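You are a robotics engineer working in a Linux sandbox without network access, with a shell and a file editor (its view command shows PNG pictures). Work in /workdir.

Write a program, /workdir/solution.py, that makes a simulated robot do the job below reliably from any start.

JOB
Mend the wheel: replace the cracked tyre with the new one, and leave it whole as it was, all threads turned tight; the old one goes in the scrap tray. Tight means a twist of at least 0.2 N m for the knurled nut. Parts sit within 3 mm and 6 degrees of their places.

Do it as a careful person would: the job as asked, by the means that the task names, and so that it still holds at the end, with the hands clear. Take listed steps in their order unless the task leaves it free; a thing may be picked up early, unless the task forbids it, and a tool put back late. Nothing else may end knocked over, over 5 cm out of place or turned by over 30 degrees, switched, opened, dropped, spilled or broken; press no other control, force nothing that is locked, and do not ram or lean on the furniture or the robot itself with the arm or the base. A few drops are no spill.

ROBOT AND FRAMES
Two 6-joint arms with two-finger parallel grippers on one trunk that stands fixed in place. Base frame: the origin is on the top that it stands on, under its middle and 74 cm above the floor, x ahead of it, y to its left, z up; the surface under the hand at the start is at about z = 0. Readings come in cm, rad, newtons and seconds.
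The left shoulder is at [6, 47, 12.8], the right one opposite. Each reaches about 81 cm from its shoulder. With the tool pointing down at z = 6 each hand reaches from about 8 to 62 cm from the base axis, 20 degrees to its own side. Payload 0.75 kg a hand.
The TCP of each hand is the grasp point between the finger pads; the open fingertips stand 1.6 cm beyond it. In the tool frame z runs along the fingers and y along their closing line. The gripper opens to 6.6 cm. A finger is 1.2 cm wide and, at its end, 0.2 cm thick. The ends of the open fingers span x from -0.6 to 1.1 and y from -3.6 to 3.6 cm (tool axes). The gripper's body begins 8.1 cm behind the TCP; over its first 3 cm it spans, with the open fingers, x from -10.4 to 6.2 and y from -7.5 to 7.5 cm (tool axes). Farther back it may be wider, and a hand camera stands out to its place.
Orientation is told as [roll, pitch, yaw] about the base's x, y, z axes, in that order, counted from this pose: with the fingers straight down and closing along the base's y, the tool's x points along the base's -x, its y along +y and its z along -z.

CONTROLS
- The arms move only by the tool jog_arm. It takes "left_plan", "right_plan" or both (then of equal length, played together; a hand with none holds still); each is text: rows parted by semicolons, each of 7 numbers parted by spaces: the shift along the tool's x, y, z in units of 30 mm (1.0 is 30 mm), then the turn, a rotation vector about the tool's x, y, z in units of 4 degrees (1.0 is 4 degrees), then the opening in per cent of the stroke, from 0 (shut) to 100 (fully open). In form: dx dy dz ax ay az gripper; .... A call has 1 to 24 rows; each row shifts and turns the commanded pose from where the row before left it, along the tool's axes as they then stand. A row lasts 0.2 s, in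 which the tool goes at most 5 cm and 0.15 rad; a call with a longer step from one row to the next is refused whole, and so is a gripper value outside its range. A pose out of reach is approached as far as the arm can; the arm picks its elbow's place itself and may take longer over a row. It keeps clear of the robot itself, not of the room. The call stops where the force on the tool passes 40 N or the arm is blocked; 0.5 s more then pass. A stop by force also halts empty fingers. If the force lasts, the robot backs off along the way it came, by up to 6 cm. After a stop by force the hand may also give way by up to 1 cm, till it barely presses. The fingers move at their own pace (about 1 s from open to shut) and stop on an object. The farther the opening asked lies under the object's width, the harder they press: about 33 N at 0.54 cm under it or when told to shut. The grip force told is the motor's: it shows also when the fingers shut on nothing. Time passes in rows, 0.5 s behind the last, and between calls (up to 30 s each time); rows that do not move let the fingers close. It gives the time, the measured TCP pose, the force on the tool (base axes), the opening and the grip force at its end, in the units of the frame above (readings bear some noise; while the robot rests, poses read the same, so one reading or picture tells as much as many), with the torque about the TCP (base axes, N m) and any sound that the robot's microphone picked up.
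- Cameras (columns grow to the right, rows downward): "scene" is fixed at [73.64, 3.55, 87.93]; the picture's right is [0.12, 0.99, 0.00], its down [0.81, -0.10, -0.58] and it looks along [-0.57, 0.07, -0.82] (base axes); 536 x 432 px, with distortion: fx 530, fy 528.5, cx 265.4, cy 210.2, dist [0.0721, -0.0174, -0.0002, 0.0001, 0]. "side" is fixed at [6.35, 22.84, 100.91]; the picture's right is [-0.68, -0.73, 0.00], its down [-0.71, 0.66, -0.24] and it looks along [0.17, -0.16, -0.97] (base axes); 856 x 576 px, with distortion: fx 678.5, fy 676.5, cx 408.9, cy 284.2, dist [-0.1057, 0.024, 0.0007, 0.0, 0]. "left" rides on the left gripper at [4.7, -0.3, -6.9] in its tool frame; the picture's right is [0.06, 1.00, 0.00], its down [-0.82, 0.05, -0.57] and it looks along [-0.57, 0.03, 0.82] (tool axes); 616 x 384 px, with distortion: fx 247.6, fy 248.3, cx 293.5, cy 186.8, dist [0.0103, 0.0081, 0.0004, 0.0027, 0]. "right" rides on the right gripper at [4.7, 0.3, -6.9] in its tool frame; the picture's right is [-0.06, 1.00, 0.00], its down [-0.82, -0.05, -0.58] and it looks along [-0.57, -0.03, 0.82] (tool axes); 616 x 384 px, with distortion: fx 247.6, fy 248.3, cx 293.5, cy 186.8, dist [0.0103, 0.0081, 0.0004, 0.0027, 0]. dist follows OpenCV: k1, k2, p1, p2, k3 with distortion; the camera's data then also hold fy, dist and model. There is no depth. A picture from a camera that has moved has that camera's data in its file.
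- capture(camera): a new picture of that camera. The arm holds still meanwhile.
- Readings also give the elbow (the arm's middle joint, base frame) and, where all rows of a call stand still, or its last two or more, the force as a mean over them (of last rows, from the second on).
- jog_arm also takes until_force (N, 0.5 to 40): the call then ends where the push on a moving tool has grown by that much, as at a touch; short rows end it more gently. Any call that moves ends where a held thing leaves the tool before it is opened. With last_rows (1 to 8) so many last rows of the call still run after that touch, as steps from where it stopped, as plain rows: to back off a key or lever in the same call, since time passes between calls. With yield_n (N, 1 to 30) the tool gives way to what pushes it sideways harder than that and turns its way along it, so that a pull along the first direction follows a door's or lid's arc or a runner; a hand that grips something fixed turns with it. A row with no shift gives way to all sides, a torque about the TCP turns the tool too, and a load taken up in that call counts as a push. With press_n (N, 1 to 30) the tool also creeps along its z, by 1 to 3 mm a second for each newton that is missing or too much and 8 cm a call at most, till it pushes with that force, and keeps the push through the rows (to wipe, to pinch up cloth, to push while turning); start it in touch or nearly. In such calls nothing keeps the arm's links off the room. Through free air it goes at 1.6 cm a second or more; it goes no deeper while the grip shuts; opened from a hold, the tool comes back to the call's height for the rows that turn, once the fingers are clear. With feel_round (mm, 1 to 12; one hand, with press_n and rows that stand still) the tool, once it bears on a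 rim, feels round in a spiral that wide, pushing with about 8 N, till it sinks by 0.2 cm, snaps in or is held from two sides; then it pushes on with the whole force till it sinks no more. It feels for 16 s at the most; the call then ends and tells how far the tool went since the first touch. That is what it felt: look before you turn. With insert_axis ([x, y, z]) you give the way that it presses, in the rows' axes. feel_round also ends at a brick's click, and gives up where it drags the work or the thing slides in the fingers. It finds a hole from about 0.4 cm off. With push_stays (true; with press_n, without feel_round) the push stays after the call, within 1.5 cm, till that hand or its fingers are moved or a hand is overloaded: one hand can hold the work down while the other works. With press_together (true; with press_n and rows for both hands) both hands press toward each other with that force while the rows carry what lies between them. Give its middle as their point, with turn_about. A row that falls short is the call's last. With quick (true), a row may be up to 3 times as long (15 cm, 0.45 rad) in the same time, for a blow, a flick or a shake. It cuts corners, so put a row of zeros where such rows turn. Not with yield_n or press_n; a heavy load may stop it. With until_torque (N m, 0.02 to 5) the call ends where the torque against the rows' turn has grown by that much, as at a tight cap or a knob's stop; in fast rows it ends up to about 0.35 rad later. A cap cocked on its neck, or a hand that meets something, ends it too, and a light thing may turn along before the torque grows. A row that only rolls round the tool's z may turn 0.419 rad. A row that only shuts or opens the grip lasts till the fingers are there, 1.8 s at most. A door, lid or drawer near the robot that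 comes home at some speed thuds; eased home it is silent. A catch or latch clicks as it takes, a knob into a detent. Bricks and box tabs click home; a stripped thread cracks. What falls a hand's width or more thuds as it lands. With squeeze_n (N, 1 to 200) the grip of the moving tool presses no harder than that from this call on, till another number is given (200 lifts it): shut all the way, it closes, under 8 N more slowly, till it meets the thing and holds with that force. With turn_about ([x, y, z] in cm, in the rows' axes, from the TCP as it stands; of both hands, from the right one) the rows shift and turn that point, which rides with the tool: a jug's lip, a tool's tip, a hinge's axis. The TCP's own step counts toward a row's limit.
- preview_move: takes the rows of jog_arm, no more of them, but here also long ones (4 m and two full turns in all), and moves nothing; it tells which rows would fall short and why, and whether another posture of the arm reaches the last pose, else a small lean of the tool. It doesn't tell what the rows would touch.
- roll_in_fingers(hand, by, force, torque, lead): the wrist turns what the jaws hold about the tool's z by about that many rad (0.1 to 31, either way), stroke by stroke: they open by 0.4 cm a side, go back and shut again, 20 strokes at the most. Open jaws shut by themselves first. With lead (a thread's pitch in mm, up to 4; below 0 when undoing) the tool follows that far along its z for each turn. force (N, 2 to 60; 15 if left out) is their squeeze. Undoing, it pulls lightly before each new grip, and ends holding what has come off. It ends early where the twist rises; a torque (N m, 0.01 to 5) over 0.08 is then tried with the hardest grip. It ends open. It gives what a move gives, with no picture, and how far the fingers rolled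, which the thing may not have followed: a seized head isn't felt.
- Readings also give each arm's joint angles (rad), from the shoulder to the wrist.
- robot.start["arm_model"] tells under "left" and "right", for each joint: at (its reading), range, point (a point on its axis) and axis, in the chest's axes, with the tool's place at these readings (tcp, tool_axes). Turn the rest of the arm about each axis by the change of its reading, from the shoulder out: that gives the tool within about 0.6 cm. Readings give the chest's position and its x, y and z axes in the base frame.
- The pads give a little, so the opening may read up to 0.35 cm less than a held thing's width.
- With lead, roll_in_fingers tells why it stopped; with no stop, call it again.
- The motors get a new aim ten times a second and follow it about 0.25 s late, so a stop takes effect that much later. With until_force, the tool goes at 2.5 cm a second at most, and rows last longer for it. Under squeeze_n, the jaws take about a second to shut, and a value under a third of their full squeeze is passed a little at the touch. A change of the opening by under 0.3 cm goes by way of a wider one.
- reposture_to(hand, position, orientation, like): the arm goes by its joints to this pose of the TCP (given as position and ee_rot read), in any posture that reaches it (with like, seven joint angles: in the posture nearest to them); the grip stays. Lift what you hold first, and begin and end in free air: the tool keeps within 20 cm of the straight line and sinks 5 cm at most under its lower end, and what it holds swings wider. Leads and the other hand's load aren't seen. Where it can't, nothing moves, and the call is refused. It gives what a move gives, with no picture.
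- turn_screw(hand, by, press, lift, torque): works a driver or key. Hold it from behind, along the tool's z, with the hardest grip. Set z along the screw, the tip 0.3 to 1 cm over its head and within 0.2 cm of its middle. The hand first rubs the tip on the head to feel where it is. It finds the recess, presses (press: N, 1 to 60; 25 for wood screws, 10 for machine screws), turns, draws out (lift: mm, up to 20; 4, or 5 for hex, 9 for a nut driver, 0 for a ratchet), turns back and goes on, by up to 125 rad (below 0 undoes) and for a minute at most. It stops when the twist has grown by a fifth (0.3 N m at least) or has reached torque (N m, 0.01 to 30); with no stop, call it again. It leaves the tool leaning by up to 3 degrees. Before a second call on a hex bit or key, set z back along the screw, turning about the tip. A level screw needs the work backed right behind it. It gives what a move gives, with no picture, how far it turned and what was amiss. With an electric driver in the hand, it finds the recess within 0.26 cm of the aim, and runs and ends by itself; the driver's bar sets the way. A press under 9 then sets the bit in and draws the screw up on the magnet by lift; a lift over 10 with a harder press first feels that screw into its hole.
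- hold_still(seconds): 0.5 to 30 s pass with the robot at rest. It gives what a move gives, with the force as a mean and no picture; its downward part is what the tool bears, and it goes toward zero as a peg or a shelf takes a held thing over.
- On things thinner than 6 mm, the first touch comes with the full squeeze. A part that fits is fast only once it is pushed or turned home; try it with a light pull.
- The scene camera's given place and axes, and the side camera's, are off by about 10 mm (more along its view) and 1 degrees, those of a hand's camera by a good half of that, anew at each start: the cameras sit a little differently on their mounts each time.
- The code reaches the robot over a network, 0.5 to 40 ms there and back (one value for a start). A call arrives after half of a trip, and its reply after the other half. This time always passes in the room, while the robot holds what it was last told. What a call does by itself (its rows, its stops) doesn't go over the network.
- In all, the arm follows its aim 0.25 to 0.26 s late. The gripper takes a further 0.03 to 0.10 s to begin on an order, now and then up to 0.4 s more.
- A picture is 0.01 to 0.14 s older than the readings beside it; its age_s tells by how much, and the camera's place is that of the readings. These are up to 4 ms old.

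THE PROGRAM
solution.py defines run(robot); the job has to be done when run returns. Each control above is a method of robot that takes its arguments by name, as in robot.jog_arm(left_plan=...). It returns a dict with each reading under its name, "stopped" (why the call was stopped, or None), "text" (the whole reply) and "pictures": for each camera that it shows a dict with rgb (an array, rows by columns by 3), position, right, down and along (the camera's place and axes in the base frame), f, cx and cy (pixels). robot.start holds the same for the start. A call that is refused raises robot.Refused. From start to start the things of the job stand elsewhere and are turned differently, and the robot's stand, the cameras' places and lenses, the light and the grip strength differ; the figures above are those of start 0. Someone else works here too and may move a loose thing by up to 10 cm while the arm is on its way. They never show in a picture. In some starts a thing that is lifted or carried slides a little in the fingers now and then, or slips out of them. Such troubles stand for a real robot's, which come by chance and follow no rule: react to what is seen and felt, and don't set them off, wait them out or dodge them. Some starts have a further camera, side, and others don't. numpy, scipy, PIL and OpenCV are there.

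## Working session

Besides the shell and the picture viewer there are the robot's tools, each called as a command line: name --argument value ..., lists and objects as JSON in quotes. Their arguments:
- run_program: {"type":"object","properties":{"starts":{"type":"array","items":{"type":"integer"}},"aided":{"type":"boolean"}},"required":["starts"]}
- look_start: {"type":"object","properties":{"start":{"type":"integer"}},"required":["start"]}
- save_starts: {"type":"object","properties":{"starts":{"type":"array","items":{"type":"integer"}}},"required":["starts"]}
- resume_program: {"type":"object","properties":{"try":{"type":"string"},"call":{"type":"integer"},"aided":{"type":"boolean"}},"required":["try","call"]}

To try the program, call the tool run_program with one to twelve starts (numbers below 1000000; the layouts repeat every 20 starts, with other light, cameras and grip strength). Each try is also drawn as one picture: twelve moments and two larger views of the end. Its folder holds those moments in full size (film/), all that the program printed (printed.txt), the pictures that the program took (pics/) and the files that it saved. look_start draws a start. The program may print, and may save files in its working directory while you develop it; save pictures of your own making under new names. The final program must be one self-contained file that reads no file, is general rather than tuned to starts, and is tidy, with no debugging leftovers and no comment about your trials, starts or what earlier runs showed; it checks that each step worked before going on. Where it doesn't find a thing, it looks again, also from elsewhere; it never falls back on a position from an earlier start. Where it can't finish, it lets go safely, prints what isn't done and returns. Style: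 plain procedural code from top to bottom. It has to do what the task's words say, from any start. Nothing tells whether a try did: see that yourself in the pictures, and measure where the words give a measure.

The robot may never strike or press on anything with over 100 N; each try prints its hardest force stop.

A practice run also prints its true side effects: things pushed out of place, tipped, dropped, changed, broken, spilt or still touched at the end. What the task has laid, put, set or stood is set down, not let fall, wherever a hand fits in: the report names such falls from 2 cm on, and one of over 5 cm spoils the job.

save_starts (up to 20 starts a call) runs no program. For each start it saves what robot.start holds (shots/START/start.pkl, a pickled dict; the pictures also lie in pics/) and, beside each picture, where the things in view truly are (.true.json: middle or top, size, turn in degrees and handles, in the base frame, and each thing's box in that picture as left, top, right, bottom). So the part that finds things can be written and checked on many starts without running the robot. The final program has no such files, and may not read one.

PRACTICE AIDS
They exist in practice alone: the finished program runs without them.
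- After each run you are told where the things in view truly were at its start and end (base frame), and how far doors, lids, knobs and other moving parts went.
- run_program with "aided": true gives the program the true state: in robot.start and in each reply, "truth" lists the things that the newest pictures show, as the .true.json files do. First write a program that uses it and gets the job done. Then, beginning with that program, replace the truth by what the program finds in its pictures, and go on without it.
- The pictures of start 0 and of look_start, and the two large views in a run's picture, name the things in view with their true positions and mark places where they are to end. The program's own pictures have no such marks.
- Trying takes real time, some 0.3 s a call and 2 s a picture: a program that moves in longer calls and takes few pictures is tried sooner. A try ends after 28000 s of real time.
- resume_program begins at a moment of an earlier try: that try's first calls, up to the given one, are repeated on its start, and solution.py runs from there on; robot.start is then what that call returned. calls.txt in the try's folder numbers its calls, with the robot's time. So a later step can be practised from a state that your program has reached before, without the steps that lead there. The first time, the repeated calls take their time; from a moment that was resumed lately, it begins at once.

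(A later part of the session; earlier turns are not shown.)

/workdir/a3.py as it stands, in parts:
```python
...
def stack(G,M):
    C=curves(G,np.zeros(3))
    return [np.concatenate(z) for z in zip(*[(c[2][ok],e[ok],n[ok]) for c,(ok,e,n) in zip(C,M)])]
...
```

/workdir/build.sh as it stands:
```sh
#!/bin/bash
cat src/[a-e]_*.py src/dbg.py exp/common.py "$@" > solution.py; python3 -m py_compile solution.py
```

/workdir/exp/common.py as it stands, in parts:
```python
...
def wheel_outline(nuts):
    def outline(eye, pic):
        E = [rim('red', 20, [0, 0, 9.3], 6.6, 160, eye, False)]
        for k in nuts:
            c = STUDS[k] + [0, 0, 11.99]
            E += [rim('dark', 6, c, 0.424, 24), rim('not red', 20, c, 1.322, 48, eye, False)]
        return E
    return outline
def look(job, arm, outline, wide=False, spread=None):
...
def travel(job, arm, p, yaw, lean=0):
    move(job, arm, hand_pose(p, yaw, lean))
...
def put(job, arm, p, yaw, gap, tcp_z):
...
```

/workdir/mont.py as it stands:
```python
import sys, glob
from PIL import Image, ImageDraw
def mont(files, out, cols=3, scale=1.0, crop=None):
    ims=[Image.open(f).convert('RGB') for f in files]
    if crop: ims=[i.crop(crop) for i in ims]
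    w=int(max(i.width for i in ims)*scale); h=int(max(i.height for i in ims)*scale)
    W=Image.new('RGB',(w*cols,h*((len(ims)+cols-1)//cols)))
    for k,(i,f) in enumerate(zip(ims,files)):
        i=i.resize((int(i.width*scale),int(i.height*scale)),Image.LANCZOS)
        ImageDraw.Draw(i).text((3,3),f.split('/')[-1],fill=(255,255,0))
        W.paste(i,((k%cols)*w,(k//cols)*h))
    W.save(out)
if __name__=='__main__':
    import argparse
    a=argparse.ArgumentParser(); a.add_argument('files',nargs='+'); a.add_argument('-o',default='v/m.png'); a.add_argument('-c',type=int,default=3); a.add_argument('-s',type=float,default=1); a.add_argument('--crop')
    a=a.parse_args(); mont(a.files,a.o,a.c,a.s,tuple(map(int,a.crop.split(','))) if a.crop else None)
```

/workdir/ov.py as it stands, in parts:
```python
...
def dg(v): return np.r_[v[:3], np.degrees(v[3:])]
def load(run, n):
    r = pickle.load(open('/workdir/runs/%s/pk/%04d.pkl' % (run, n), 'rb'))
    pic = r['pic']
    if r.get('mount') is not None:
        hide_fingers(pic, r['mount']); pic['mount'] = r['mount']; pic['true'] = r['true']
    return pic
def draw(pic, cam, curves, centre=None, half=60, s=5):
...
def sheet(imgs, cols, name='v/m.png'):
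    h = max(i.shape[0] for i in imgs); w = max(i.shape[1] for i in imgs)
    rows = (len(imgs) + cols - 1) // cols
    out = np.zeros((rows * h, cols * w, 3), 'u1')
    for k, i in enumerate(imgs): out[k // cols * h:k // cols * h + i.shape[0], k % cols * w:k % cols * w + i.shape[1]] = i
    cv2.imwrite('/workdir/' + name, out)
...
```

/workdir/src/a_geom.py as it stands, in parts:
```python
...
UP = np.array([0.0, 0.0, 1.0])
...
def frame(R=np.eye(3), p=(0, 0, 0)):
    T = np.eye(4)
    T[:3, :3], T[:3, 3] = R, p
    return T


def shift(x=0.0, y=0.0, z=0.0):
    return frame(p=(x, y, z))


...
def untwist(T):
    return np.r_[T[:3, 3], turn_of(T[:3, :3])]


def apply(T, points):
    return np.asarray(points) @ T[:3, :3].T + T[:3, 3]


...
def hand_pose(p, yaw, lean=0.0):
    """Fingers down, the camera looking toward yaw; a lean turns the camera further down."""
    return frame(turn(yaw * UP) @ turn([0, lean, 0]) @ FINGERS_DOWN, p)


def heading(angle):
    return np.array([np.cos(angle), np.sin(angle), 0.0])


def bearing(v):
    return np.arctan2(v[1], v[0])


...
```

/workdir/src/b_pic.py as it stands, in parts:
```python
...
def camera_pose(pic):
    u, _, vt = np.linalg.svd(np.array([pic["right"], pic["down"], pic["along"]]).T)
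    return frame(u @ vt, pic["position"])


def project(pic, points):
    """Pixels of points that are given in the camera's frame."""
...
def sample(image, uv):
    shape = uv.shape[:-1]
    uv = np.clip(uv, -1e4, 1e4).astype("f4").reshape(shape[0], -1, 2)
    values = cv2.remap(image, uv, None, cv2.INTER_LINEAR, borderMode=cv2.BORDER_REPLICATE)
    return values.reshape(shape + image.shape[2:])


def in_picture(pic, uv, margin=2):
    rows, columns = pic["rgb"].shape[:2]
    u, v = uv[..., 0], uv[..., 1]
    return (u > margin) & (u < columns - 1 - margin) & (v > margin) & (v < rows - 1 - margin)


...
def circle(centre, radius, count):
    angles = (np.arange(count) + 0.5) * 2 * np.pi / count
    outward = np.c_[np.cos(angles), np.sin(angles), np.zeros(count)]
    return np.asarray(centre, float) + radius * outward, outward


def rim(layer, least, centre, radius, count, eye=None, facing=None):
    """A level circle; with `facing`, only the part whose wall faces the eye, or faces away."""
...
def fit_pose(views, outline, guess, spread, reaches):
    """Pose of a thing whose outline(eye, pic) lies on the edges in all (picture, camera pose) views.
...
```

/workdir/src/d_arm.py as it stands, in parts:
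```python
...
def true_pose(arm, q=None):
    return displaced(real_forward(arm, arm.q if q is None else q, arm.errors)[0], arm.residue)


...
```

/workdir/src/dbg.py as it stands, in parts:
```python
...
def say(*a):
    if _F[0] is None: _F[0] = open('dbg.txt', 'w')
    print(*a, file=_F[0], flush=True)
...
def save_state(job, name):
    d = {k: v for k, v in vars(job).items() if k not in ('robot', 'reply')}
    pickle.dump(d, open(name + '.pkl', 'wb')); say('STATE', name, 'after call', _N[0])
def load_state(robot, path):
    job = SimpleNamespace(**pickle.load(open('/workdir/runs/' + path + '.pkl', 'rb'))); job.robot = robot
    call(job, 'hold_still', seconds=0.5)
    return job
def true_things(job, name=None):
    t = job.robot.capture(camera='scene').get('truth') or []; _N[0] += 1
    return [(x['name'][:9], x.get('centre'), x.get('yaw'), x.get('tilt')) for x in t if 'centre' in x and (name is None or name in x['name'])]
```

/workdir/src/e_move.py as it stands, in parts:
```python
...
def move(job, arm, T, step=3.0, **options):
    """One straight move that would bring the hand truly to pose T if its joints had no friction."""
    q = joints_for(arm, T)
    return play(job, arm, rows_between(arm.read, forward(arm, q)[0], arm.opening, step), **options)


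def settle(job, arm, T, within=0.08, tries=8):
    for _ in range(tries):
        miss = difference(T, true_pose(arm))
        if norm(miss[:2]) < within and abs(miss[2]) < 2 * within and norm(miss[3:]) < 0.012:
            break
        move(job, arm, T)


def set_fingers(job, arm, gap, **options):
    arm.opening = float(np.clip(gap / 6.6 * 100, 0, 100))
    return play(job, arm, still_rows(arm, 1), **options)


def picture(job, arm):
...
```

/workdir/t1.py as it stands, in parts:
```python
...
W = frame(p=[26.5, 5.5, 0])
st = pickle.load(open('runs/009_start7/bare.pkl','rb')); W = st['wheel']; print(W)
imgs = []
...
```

View /workdir/v/m.png

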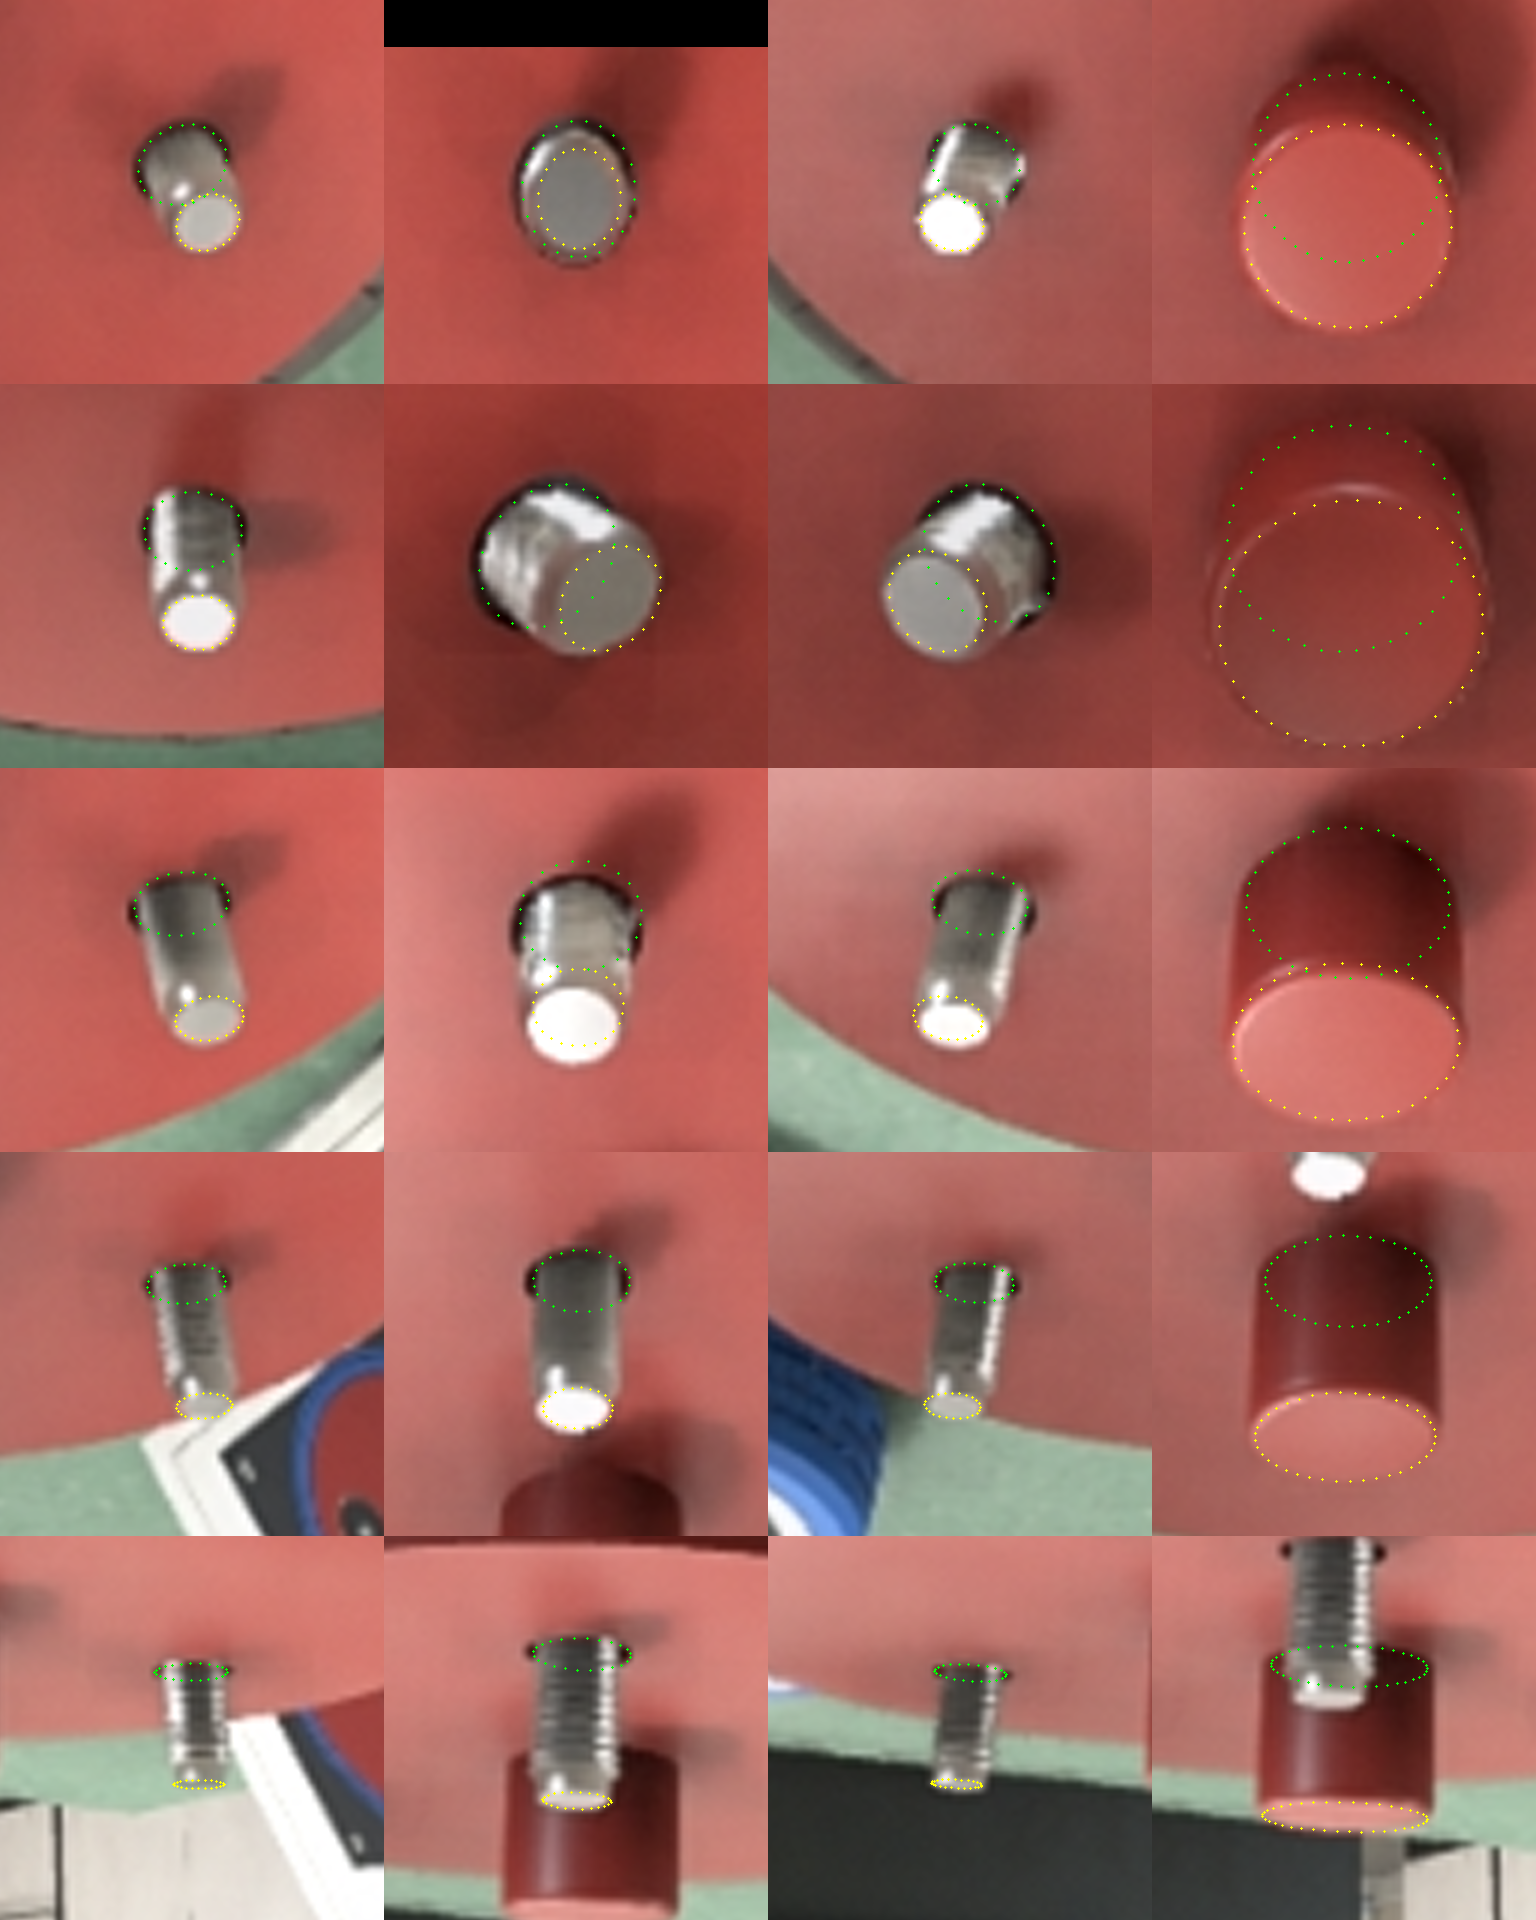

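```bash
cd /workdir && ls shots/7 shots/7/pics && python3 - <<'EOF'
import json,glob
for s in range(20):
    T={}
    for f in glob.glob(f'shots/{s}/pics/*.true.json')+glob.glob(f'shots/{s}/*.true.json'):
        d=json.load(open(f))
        for t in (d if isinstance(d,list) else d.get('things',[])):
            T[t['name']]=t
    if s==7:
        for t in T.values(): print(t)
    print(s,[(k[:6],v.get('centre',v.get('top'))[:2],v.get('yaw')) for k,v in T.items() if 'nut' not in k and 'crack' not in k])
EOF
cat runs/009_start7/dbg.txt | tail -32 | cut -c1-220
```

```text
shots/7:
pics
start.pkl

shots/7/pics:
000_left.json
000_left.png
000_left.true.json
000_right.json
000_right.png
000_right.true.json
000_scene.json
000_scene.png
000_scene.true.json
000_side.json
000_side.png
000_side.true.json
0 [('new ty', [27.8, -15.2], -81.0), ('clamp ', [31.5, 5.5], -90.0), ('scrap', [34.0, 33.5], -90.0), ('scrap ', [34.0, 33.5], -90.0), ('leafle', [56.7, 11.2], -90.0)]
1 [('new ty', [20.4, -26.5], 7.0), ('clamp ', [31.5, -4.5], -90.0), ('scrap', [34.0, 23.5], -90.0), ('scrap ', [34.0, 23.5], -90.0), ('leafle', [57.3, -2.2], -83.0)]
2 [('new ty', [13.5, -21.6], -149.0), ('clamp ', [21.5, 0.5], -90.0), ('scrap', [24.0, 28.5], -90.0), ('leafle', [51.9, -5.9], -74.0), ('scrap ', [24.0, 28.5], -90.0)]
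3 [('new ty', [11.9, -26.0], -158.0), ('clamp ', [26.5, 5.5], -90.0), ('scrap', [29.0, 33.5], -90.0), ('leafle', [53.0, -4.0], -89.0), ('scrap ', [29.0, 33.5], -90.0)]
4 [('new ty', [29.5, -26.2], -115.0), ('clamp ', [26.5, -4.5], -90.0), ('scrap', [29.0, 23.5], -90.0), ('leafle', [56.3, 1.5], -105.0), ('scrap ', [29.0, 23.5], -90.0)]
5 [('new ty', [14.5, -28.4], 23.0), ('clamp ', [16.5, -4.5], -90.0), ('scrap', [19.0, 23.5], -90.0), ('leafle', [44.1, 0.0], -83.0), ('scrap ', [19.0, 23.5], -90.0)]
6 [('new ty', [25.6, -27.2], -141.0), ('clamp ', [26.5, -4.5], -90.0), ('scrap', [29.0, 23.5], -90.0), ('scrap ', [29.0, 23.5], -90.0), ('leafle', [56.0, -10.0], -87.0)]
{'name': 'new tyre', 'centre': [23.5, -26.5, 1.5], 'size': [15.2, 15.2, 3.0], 'yaw': 144.0, 'tilt': 0, 'foot_top_z': [0.0, 3.0]}
{'name': 'clamp plate', 'centre': [26.5, 5.5, 9.9], 'size': [13.2, 13.0, 2.1], 'yaw': -90.0, 'tilt': 0, 'foot_top_z': [8.8, 10.9], 'box': [58, -16, 221, 121]}
{'name': 'knurled nut', 'centre': [24.5, 2.0, 10.7], 'size': [2.7, 2.7, 2.7], 'yaw': -90.0, 'tilt': 0, 'foot_top_z': [9.3, 12.0], 'box': [41, -17, 104, 31]}
{'name': 'cracked tyre', 'centre': [26.5, 5.5, 7.3], 'size': [15.2, 15.2, 3.0], 'yaw': -90.0, 'tilt': 0, 'foot_top_z': [5.8, 8.8], 'box': [54, -16, 239, 128]}
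{'name': 'scrap', 'top': [29.0, 33.5, 0.4], 'size': [18.4, 18.4], 'yaw': -90.0}
{'name': 'scrap tray', 'centre': [29.0, 33.5, 1.5], 'size': [19.0, 19.0, 3.0], 'yaw': -90.0, 'tilt': 0, 'foot_top_z': [0.0, 3.0], 'box': [331, -20, 568, 165]}
{'name': 'leaflet', 'centre': [53.3, 6.0, 13.3], 'size': [42.0, 19.3, 26.5], 'yaw': -86.0, 'tilt': 0, 'foot_top_z': [0.0, 26.5], 'box': [-38, 173, 360, 396]}
7 [('new ty', [23.5, -26.5], 144.0), ('clamp ', [26.5, 5.5], -90.0), ('scrap', [29.0, 33.5], -90.0), ('scrap ', [29.0, 33.5], -90.0), ('leafle', [53.3, 6.0], -86.0)]
8 [('new ty', [25.5, -26.5], -33.0), ('clamp ', [26.5, -4.5], -90.0), ('scrap', [29.0, 23.5], -90.0), ('scrap ', [29.0, 23.5], -90.0), ('leafle', [55.6, 5.0], -90.0)]
9 [('new ty', [28.9, -23.2], 142.0), ('clamp ', [26.5, 0.5], -90.0), ('scrap', [29.0, 28.5], -90.0), ('scrap ', [29.0, 28.5], -90.0), ('leafle', [55.6, 3.1], -100.0)]
10 [('new ty', [18.0, -26.2], -57.0), ('clamp ', [21.5, -4.5], -90.0), ('scrap', [24.0, 23.5], -90.0), ('leafle', [49.3, -9.3], -89.0), ('scrap ', [24.0, 23.5], -90.0)]
11 [('new ty', [14.1, -28.4], -77.0), ('clamp ', [16.5, -4.5], -90.0), ('scrap', [19.0, 23.5], -90.0), ('leafle', [42.3, 0.4], -95.0), ('scrap ', [19.0, 23.5], -90.0)]
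12 [('new ty', [15.1, -24.8], 131.0), ('clamp ', [26.5, -4.5], -90.0), ('scrap', [29.0, 23.5], -90.0), ('scrap ', [29.0, 23.5], -90.0), ('leafle', [52.1, -0.6], -96.0)]
13 [('new ty', [22.1, -28.6], 105.0), ('clamp ', [31.5, 5.5], -90.0), ('scrap', [34.0, 33.5], -90.0), ('scrap ', [34.0, 33.5], -90.0), ('leafle', [61.3, -1.7], -95.0)]
14 [('new ty', [27.5, -32.4], 41.0), ('clamp ', [31.5, -4.5], -90.0), ('scrap', [34.0, 23.5], -90.0), ('scrap ', [34.0, 23.5], -90.0), ('leafle', [58.3, -13.6], -101.0)]
15 [('new ty', [14.8, -31.1], -162.0), ('clamp ', [21.5, -4.5], -90.0), ('scrap', [24.0, 23.5], -90.0), ('leafle', [45.0, -11.6], -85.0), ('scrap ', [24.0, 23.5], -90.0)]
16 [('new ty', [10.8, -16.6], 90.0), ('clamp ', [21.5, 0.5], -90.0), ('scrap', [24.0, 28.5], -90.0), ('leafle', [48.8, -8.5], -102.0), ('scrap ', [24.0, 28.5], -90.0)]
17 [('new ty', [26.7, -24.8], -143.0), ('clamp ', [26.5, 5.5], -90.0), ('scrap', [29.0, 33.5], -90.0), ('scrap ', [29.0, 33.5], -90.0), ('leafle', [54.4, -7.1], -103.0)]
18 [('new ty', [23.1, -27.5], -74.0), ('clamp ', [31.5, 0.5], -90.0), ('scrap', [34.0, 28.5], -90.0), ('scrap ', [34.0, 28.5], -90.0), ('leafle', [60.7, -7.6], -99.0)]
19 [('new ty', [31.6, -29.5], -57.0), ('clamp ', [31.5, 0.5], -90.0), ('scrap', [34.0, 28.5], -90.0), ('scrap ', [34.0, 28.5], -90.0), ('leafle', [59.8, 8.9], -76.0)]
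[('knurled n', [30.6, 5.5, 14.3], 10.0, 1), ('knurled n', [11.7, 15.6, 1.4], -61.0, 0), ('knurled n', [11.7, 21.5, 1.4], -49.0, 0)]
#146 t=276.2 jog_ l [30.58  5.55 16.89] yaw -19.3 lean [-0.29  0.67] F [ 0.9 -2.1 -1.9] Tz -0.02 gap 2.62 9.8   
#147 t=278.7 jog_ l [ 8.08 18.88 17.66] yaw -89.4 lean [ 0.98 -0.85] F [-0.3 -2.9 -0.2] Tz 0.07 gap 2.62 9.6   
#148 t=280.2 jog_ l [ 7.95 18.86  4.96] yaw -90.6 lean [ 0.27 -0.84] F [-0.2 -1.   2.4] Tz -0.03 gap 2.62 10.0   
#149 t=280.9 jog_ l [ 7.99 19.06  3.61] yaw -90.3 lean [ 0.18 -0.02] F [ 0.5 -0.4  2. ] Tz 0.0 gap 2.62 10.2   
#150 picture left
#151 t=283.7 jog_ l [ 8.11 19.05  2.36] yaw -90.0 lean [-0.19  0.31] F [0.5 1.9 0.6] Tz -0.05 gap 2.62 9.3 {'until_force': 4} stopped in row 11 (left hand): the force on the tool changed by as much as was asked; the comm
#152 picture left
#153 t=284.7 jog_ l [ 8.12 19.06  2.36] yaw -89.9 lean [-0.14  0.38] F [0.1 0.5 0.4] Tz 0.0 gap 4.41 0.0   
#154 t=285.6 jog_ l [ 8.   19.43  7.01] yaw -89.9 lean [-0.25  0.77] F [ 0.   0.2 -3. ] Tz 0.0 gap 4.41 0.0   
#155 picture left
#156 t=287.1 jog_ l [ 7.94 19.08 17.08] yaw -90.0 lean [-0.1   0.11] F [ 0.6  0.  -2.4] Tz -0.01 gap 4.41 0.1   
#157 picture left
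[('knurled n', [7.9, 18.8, 1.4], -62.0, 0), ('knurled n', [11.7, 15.6, 1.4], -61.0, 0), ('knurled n', [11.7, 21.5, 1.4], -49.0, 0)] 139.43864750862122
STATE n0 after call 158
#159 t=289.2 jog_ l [26.38  5.61 17.68] yaw -64.0 lean [ 0.04 -0.84] F [-2.8  5.  -1.9] Tz -0.03 gap 6.57 0.2   
#160 picture left
   look 117 1.00 [ 0.02 -0.07  0.05  0.06 -0.1   0.  ]
#161 t=291.6 jog_ l [26.67  5.15 14.46] yaw -6.4 lean [ 0.06 -0.26] F [ 0.1 -0.4  2.2] Tz -0.03 gap 6.57 0.1   
#162 picture left
   look 96 1.00 [ 0.04 -0.   -0.   -0.06  0.29  0.  ]
#163 t=293.8 jog_ l [24.3   9.96 13.11] yaw -63.0 lean [-0.52  1.04] F [ 2.6 -5.   0.5] Tz -0.02 gap 6.57 0.2   
#164 picture left
   look 71 0.99 [ 0.04 -0.2  -0.01 -0.04  0.21  0.  ]
#165 t=295.0 jog_ l [21.65 15.25 12.24] yaw -64.0 lean [-0.05 -0.18] F [ 1.7 -4.7 -0.2] Tz 0.03 gap 6.57 0.0   
#166 picture left
   look 97 0.94 [-0.19  0.16 -0.   -0.47 -0.48 -0.  ]
#167 t=296.2 jog_ l [21.54 15.37  9.99] yaw -64.1 lean [  9.82 -19.96] F [ 1.9 -4.5 -0.4] Tz 0.03 gap 6.57 0.0   
#168 picture left
   look 67 0.68 [-0.14 -0.01  0.04  0.02  0.28 -0.  ]
#169 t=297.6 jog_ l [21.43 15.7  17.23] yaw -63.8 lean [ 0.28 -0.98] F [-1.2  2.8 -0.8] Tz 0.04 gap 6.57 0.1   
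STATE bare after call 169
```

```bash
cd /workdir && cat > t2.py <<'EOF'
exec(open('ov.py').read())
imgs=[]
for s in (7,5,0,16,14,11):
    st=pickle.load(open(f'shots/{s}/start.pkl','rb'))
    pic=st['pictures']['scene']
    xs,ys=np.meshgrid(np.arange(-20,80,.2),np.arange(70,-70,-.2))
    P=np.stack([xs,ys,0*xs],-1)
    uv=project(pic,apply(inv(camera_pose(pic)),P))
    im=sample(pic['rgb'],uv)[...,::-1].copy(); im[~in_picture(pic,uv)]=0
    for x in range(-20,80,10): cv2.line(im,((x+20)*5,0),((x+20)*5,700),(255,255,255) if x==0 else (120,120,120),1)
    for y in range(-70,70,10): cv2.line(im,(0,(70-y)*5),(500,(70-y)*5),(255,255,255) if y==0 else (120,120,120),1)
    imgs.append(im); print(s,pic['position'],list(st['pictures']))
sheet(imgs,3)
EOF
python3 t2.py
```

```text
7 [85.37 16.74 81.37] ['scene', 'right', 'left', 'side']
5 [ -6.75 -49.92  88.97] ['scene', 'right', 'left', 'side']
0 [73.64  3.55 87.93] ['scene', 'right', 'left', 'side']
16 [-24.06 -22.39  88.02] ['scene', 'right', 'left', 'side']
14 [ 95.37 -14.11  73.93] ['scene', 'right', 'left', 'side']
11 [-24.31 -52.94  78.77] ['scene', 'right', 'left', 'side']
```

View /workdir/v/m.png

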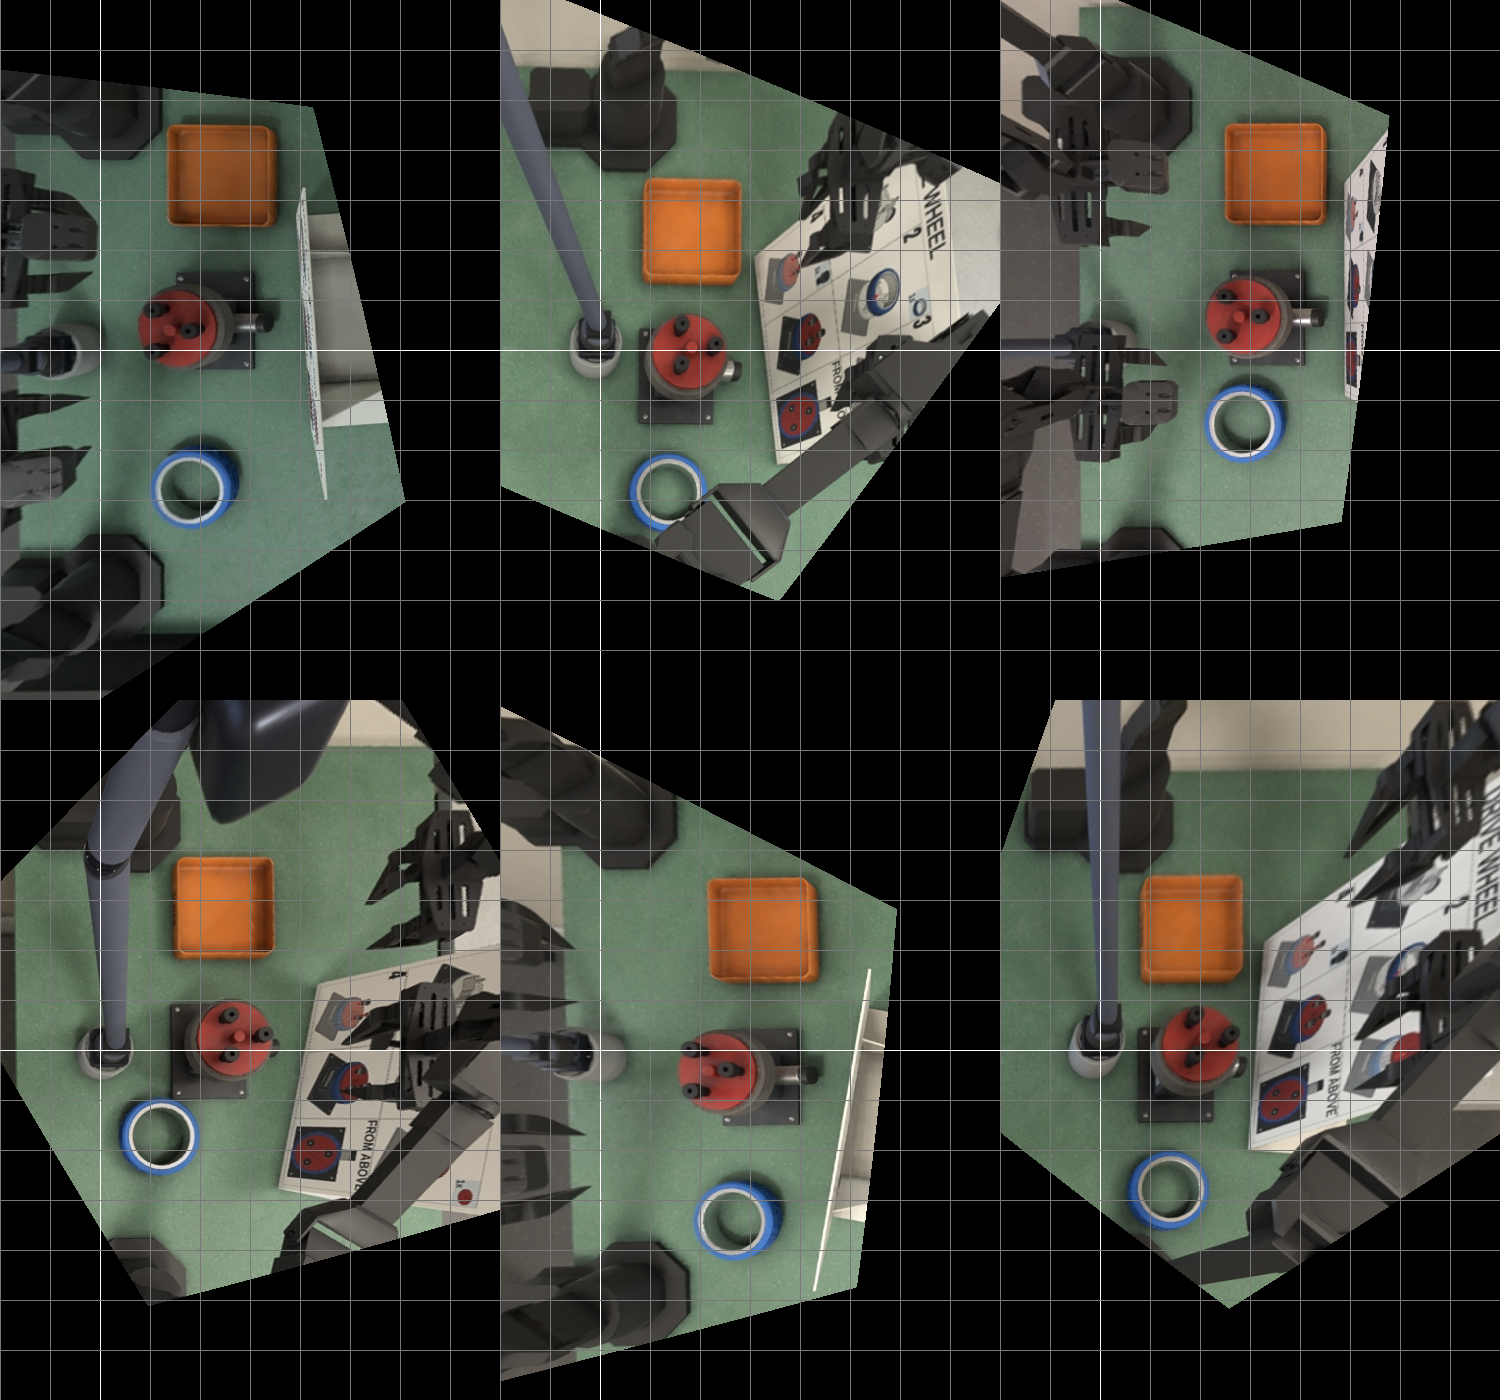

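```bash
cd /workdir && cat > exp/e7.py <<'EOF'

def run(robot):
    job = load_state(robot, '009_start7/bare')
    W = job.wheel[:3, 3]
    arm = job.arms['left']
    yaw = bearing(W - arm.shoulder)
    arm.opening = 4.0 / 6.6 * 100
    travel(job, arm, W + 15 * UP, yaw); settle(job, arm, hand_pose(W + 14 * UP, yaw), .15, 4)
    look(job, arm, wheel_outline([]))
    settle(job, arm, hand_pose(W + 11.1 * UP, yaw), .08, 6)
    picture(job, arm)
    set_fingers(job, arm, 0, squeeze_n=200)
    picture(job, arm)
    T = true_pose(arm)
    move(job, arm, shift(z=3.5) @ T, step=.3, until_force=20)
    picture(job, arm); say(true_things(job))
    save_state(job, 'lifted')
    put(job, arm, [0, 26, 0], -1.0, 4.0, 2.3)
    say(true_things(job))
    arm.opening = 100
    for d, z, lean, dy in ((0, 17, 0, 0), (0, 14, 0, 1), (-5, 14, 0, 0), (-11, 12, 0, 0)):
        travel(job, arm, W + d * heading(yaw) + z * UP, yaw + dy, lean)
        picture(job, arm)
    travel(job, arm, W - 11 * heading(yaw) + 17 * UP, yaw)
    save_state(job, 'open')
EOF
./build.sh exp/e7.py
```

```text
(no output)
```

resume_program --try "009_start7" --call 193 --aided true

```text
start 7: the program ran to its end; ended at 334 s after 41 calls; force stops 0; side effects: none; picture: runs/010_start7/film.png
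truly, at the start (base frame, cm): new tyre middle [23.5, -26.5, 1.5], turned 144.0 degrees; clamp plate middle [26.5, 5.5, 9.9], turned -90.0 degrees; knurled nut middle [30.5, 5.5, 10.7], turned -90.0 degrees; knurled nut middle [24.5, 9.0, 10.7], turned -90.0 degrees; knurled nut middle [24.5, 2.0, 10.7], turned -90.0 degrees; cracked tyre middle [26.5, 5.5, 7.3], turned -90.0 degrees; scrap top [29.0, 33.5, 0.4], turned -90.0 degrees; scrap tray middle [29.0, 33.5, 1.5], turned -90.0 degrees; leaflet middle [53.3, 6.0, 13.3], turned -86.0 degrees
truly, at the end (base frame, cm): new tyre middle [23.5, -26.5, 1.5], turned 144.0 degrees; clamp plate middle [0.0, 26.0, 1.1], turned -84.0 degrees; knurled nut middle [7.9, 18.8, 1.4], turned -62.0 degrees; knurled nut middle [11.7, 15.6, 1.4], turned -61.0 degrees; knurled nut middle [11.7, 21.5, 1.4], turned -49.0 degrees; cracked tyre middle [26.5, 5.5, 7.3], turned -90.0 degrees; scrap top [29.0, 33.5, 0.4], turned -90.0 degrees; scrap tray middle [29.0, 33.5, 1.5], turned -90.0 degrees; leaflet middle [53.3, 6.0, 13.3], turned -86.0 degrees
```

```bash
cd /workdir && cut -c1-250 runs/010_start7/dbg.txt; ls runs/010_start7/pics runs/010_start7/pk; tail -3 runs/010_start7/calls.txt; python3 mont.py $(ls runs/010_start7/pics/*left.png | tail -12) -c 3 -s 1
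```

```text
#1 t=298.6 hold l [21.45 15.75 17.31] yaw -63.7 lean [ 0.35 -0.87] F [-1.6  4.  -1.6] Tz -0.04 gap 6.6 0.2 {'seconds': 0.5}  
#2 t=299.9 jog_ l [26.76  5.54 14.93] yaw -63.4 lean [-0.2   0.41] F [-2.3  5.2 -2.5] Tz 0.02 gap 4.83 0.0   
#3 t=300.6 jog_ l [26.64  5.28 14.14] yaw -63.6 lean [ 0.08 -0.09] F [ 0.9 -2.2  2.2] Tz 0.01 gap 4.23 0.1   
#4 t=301.9 jog_ l [26.37  5.49 13.44] yaw -64.0 lean [-0.25  0.35] F [ 2.7 -4.6  1.3] Tz 0.03 gap 4.23 0.1   
#5 t=303.1 jog_ l [26.35  5.57 13.55] yaw -63.8 lean [-0.28  0.62] F [ 0.1  0.3 -1.8] Tz 0.0 gap 4.05 0.1   
#6 t=303.9 jog_ l [26.37  5.44 13.76] yaw -63.8 lean [-0.18  0.42] F [-0.3 -1.  -2. ] Tz -0.01 gap 4.05 0.0   
#7 picture left
   look 85 1.00 [ 0.15  0.08  0.01  0.23 -0.32  0.  ]
#8 t=304.7 jog_ l [26.75  5.35 12.  ] yaw -63.5 lean [ 0.7  -1.02] F [ 2.3 -3.3  0.6] Tz 0.02 gap 4.05 0.0   
#9 t=305.5 jog_ l [26.66  5.61 11.51] yaw -63.7 lean [ 0.43 -0.61] F [ 1.3 -0.7  1.7] Tz 0.03 gap 4.05 0.1   
#10 t=306.2 jog_ l [26.48  5.65 10.95] yaw -63.7 lean [-0.33  0.24] F [-1.8  4.5 -0.2] Tz -0.01 gap 4.05 0.0   
#11 t=306.9 jog_ l [26.38  5.54 10.96] yaw -63.8 lean [-0.2   0.12] F [-0.8  1.3  0.2] Tz 0.01 gap 4.05 0.1   
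#12 t=307.6 jog_ l [26.42  5.47 11.03] yaw -63.8 lean [-0.07 -0.01] F [-2.5  4.2 -0.2] Tz -0.01 gap 4.05 0.1   
#13 t=308.4 jog_ l [26.44  5.4  11.14] yaw -63.8 lean [-0.02 -0.11] F [-1.9  4.3 -1.4] Tz 0.03 gap 4.05 0.0   
#14 picture left
#15 t=309.5 jog_ l [26.53  5.45 11.14] yaw -63.8 lean [ 0.13 -0.03] F [-1.6  4.1 -0.4] Tz 0.0 gap 1.93 33.1 {'squeeze_n': 200}  
#16 picture left
#17 t=312.6 jog_ l [26.45  5.49 13.25] yaw -63.7 lean [-0.49  1.23] F [-0.1 -0.8 -5.5] Tz -0.02 gap 1.88 33.4 {'until_force': 20}  
#18 picture left
[('new tyre', [23.5, -26.5, 1.5], 144.0, 0), ('clamp pla', [26.4, 5.6, 12.0], -90.0, 1), ('knurled n', [7.9, 18.8, 1.4], -62.0, 0), ('knurled n', [11.7, 15.6, 1.4], -61.0, 0), ('knurled n', [11.7, 21.5, 1.4], -49.0, 0), ('cracked t', [26.5, 5.5, 7.3]
STATE lifted after call 19
#20 t=313.6 jog_ l [26.47  5.38 16.96] yaw -63.8 lean [-0.55  1.48] F [-0.2 -1.1 -4.8] Tz 0.0 gap 1.88 33.1   
#21 t=316.3 jog_ l [-0.01 26.01 17.35] yaw -57.0 lean [ 1.48 -1.22] F [-1.1 -3.5 -2. ] Tz 0.01 gap 1.88 33.4   
#22 t=317.8 jog_ l [-0.11 26.06  4.63] yaw -57.2 lean [-0.06 -0.91] F [-0.2  0.5 -0.4] Tz -0.03 gap 1.88 33.0   
#23 t=318.6 jog_ l [ 0.16 25.87  3.26] yaw -57.6 lean [ 0.1  -0.09] F [-0.9  0.   0.4] Tz 0.01 gap 1.88 33.0   
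#24 picture left
#25 t=321.1 jog_ l [ 0.03 25.8   2.11] yaw -57.4 lean [-0.18 -0.08] F [ 0.3  0.9 -1. ] Tz -0.01 gap 1.91 32.8 {'until_force': 4} stopped in row 10 (left hand): the force on the tool changed by as much as was asked; the commanded pose now lies on the 
#26 picture left
#27 t=322.2 jog_ l [ 0.09 26.02  2.14] yaw -57.4 lean [0.02 0.55] F [ 0.3  0.1 -0.7] Tz 0.01 gap 4.0 0.0   
#28 t=323.2 jog_ l [ 0.08 26.25  6.94] yaw -57.1 lean [-0.07  0.49] F [ 0.5 -0.9 -3.6] Tz 0.03 gap 4.0 0.1   
#29 picture left
#30 t=324.7 jog_ l [ 0.04 26.   17.04] yaw -57.4 lean [ 0.07 -0.05] F [-0.5  0.1 -1.7] Tz 0.01 gap 4.0 0.2   
#31 picture left
[('new tyre', [23.5, -26.5, 1.5], 144.0, 0), ('clamp pla', [0.0, 26.0, 1.1], -84.0, 0), ('knurled n', [7.9, 18.8, 1.4], -62.0, 0), ('knurled n', [11.7, 15.6, 1.4], -61.0, 0), ('knurled n', [11.7, 21.5, 1.4], -49.0, 0), ('cracked t', [26.5, 5.5, 7.3],
#33 t=327.5 jog_ l [26.16  5.52 17.29] yaw -63.6 lean [-0.67 -0.27] F [-2.   4.7 -1.9] Tz 0.02 gap 6.61 0.1   
#34 picture left
#35 t=329.6 jog_ l [26.57  5.28 14.32] yaw -7.1 lean [-0.   -0.27] F [ 0.2 -0.5  1.7] Tz 0.0 gap 6.61 0.1   
#36 picture left
#37 t=331.8 jog_ l [24.35  9.88 13.09] yaw -62.8 lean [-0.4   0.98] F [ 2.4 -5.2 -0.5] Tz 0.03 gap 6.61 0.0   
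#38 picture left
#39 t=332.9 jog_ l [21.62 15.25 12.19] yaw -64.1 lean [ 0.04 -0.11] F [ 1.3 -4.6 -0.4] Tz 0.03 gap 6.61 0.0   
#40 picture left
#41 t=333.9 jog_ l [21.5  15.76 16.64] yaw -64.0 lean [-0.14  0.2 ] F [-0.1 -0.2 -2.6] Tz -0.01 gap 6.61 0.1   
STATE open after call 41
runs/010_start7/pics:
237_left.json
237_left.png
244_left.json
244_left.png
246_left.json
246_left.png
248_left.json
248_left.png
249_scene.json
249_scene.png
254_left.json
254_left.png
256_left.json
256_left.png
259_left.json
259_left.png
261_left.json
261_left.png
262_scene.json
262_scene.png
264_left.json
264_left.png
266_left.json
266_left.png
268_left.json
268_left.png
270_left.json
270_left.png

runs/010_start7/pk:
0007.pkl
0014.pkl
0016.pkl
0018.pkl
0024.pkl
0026.pkl
0029.pkl
0031.pkl
0034.pkl
0036.pkl
0038.pkl
0040.pkl
232 332.9 s jog_arm
233 333.0 s capture
234 333.9 s jog_arm
```

View /workdir/v/m.png

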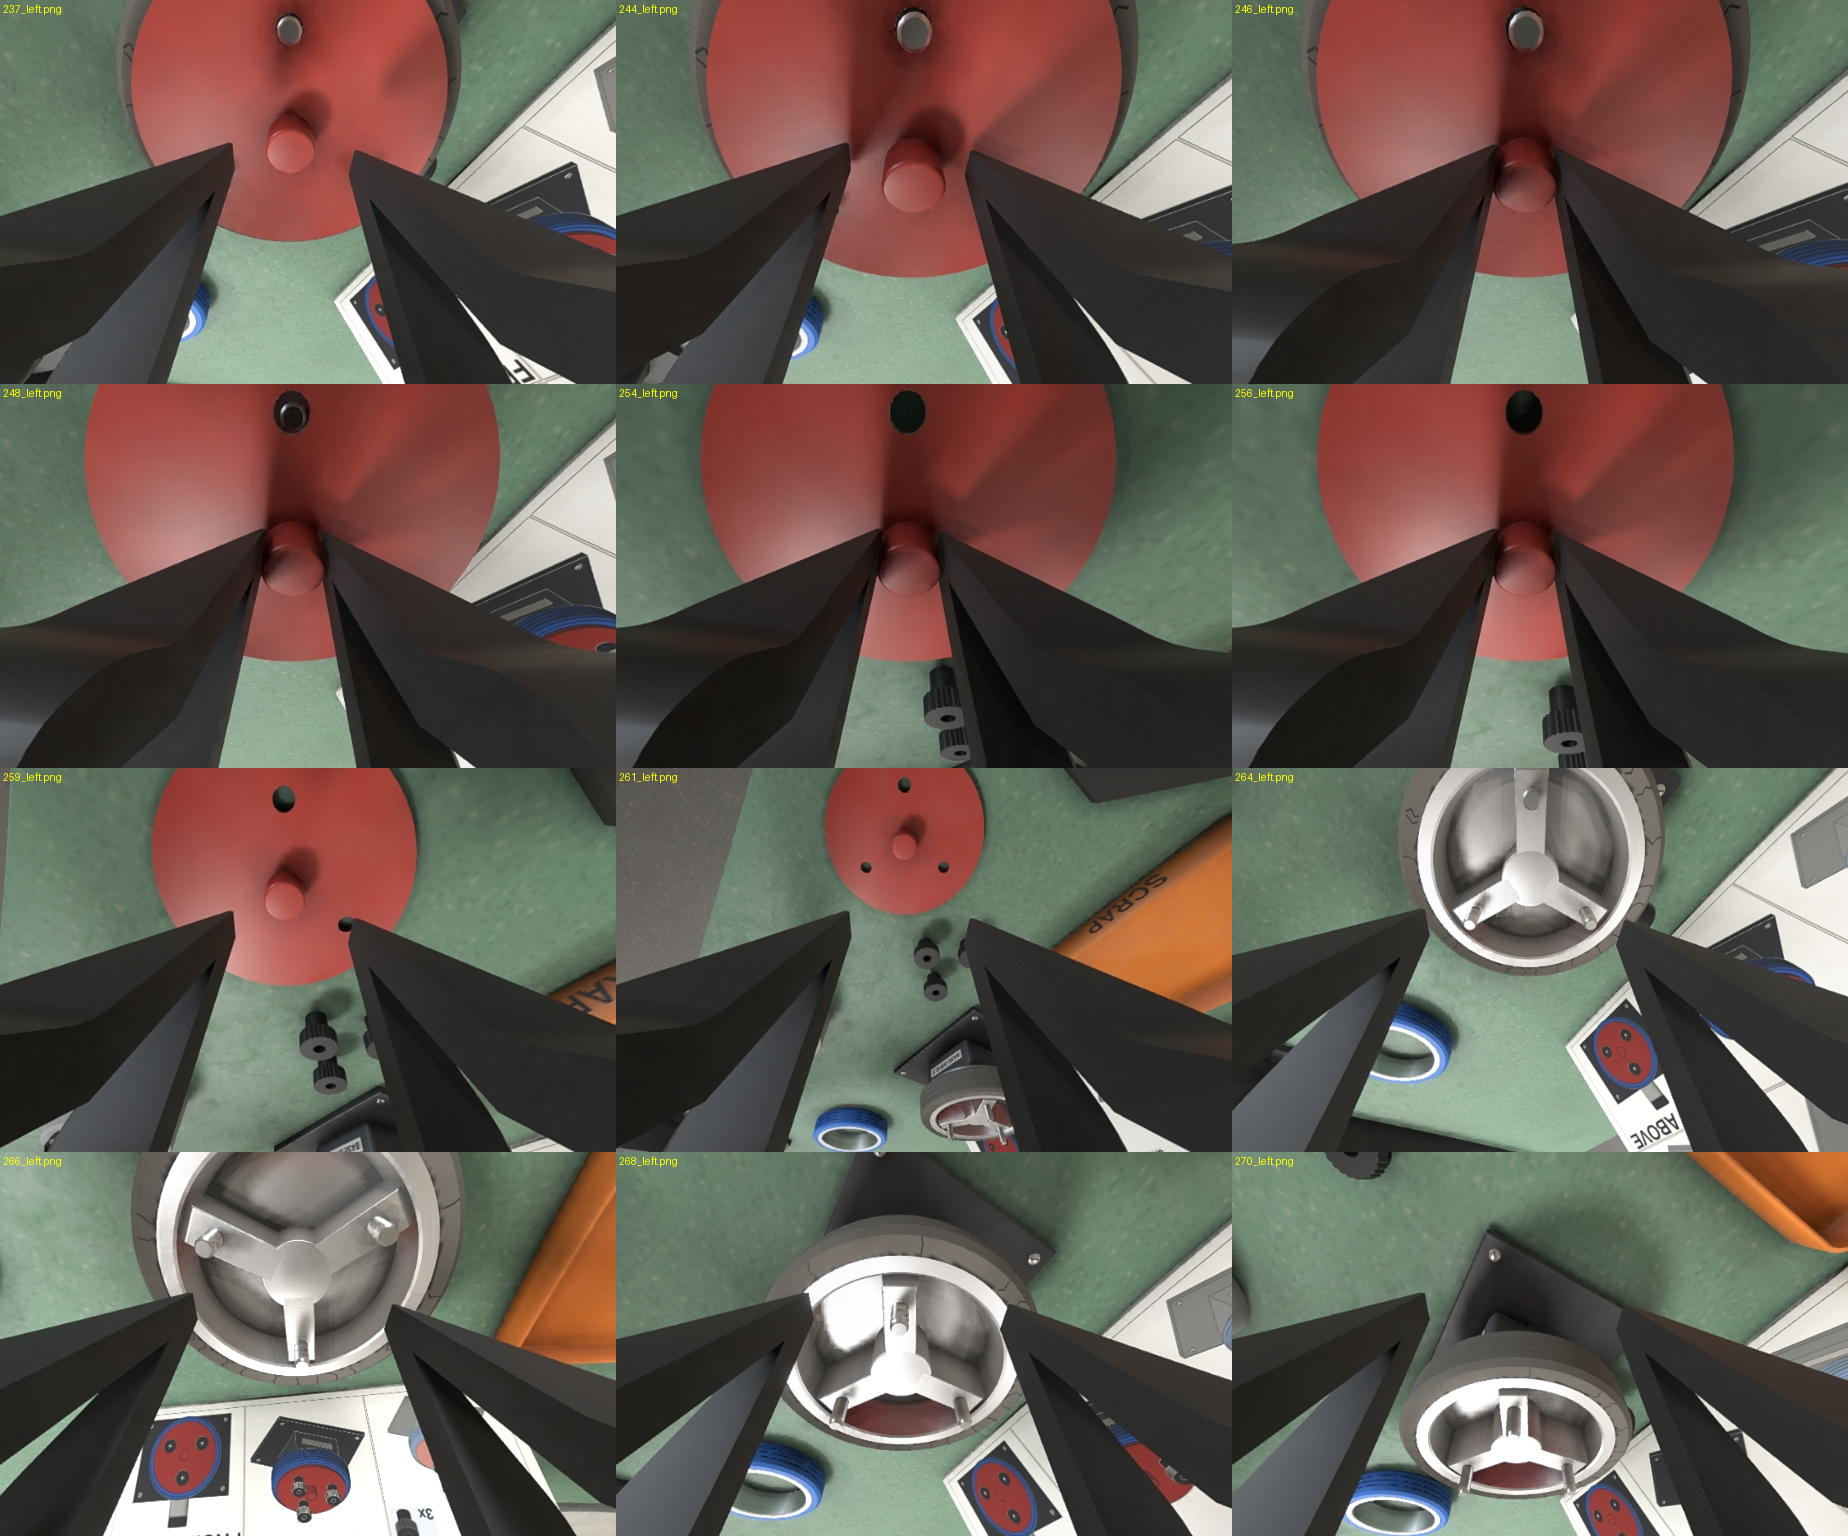

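```bash
cd /workdir && cat > t1.py <<'EOF'
exec(open('ov.py').read())
STUDS = [4.0 * heading(a) for a in np.radians([0, 120, 240])]
W = frame(p=[26.5, 5.5, 0])
imgs = []
for n in (34, 36, 38, 40):
    pic = load('010_start7', n)
    fit = fit_pose([(pic, pic['pose'])], lambda eye, pic: [rim('light', 20, [0, 0, 8.8], 6.4, 160)], W, [.3, .3, .1, .005, .005, .005], (6, 3, 2, 2))
    cam = inv(fit.pose) @ pic['pose']; print(fit.share, dg(untwist(inv(W) @ fit.pose)))
    cur = [(circle([0, 0, 8.8], r, 200)[0], col) for r, col in ((6.4, G), (5.5, G), (7.6, Y), (7.0, C))]
    for c in STUDS: cur += [(circle(c + [0, 0, 10.6], .3, 24)[0], Y)]
    imgs.append(draw(pic, cam, cur, None, 32, 3)[:1000, 300:1500])
sheet(imgs, 2)
EOF
python3 t1.py
```

```text
1.0 [ 0.003 -0.025 -0.024  0.057  0.04   0.   ]
1.0 [-0.016  0.015 -0.01  -0.021  0.021 -0.   ]
0.9912280701754386 [ 0.01   0.004 -0.018  0.047 -0.006  0.   ]
0.95625 [ 0.055  0.027 -0.035  0.054 -0.118  0.   ]
```

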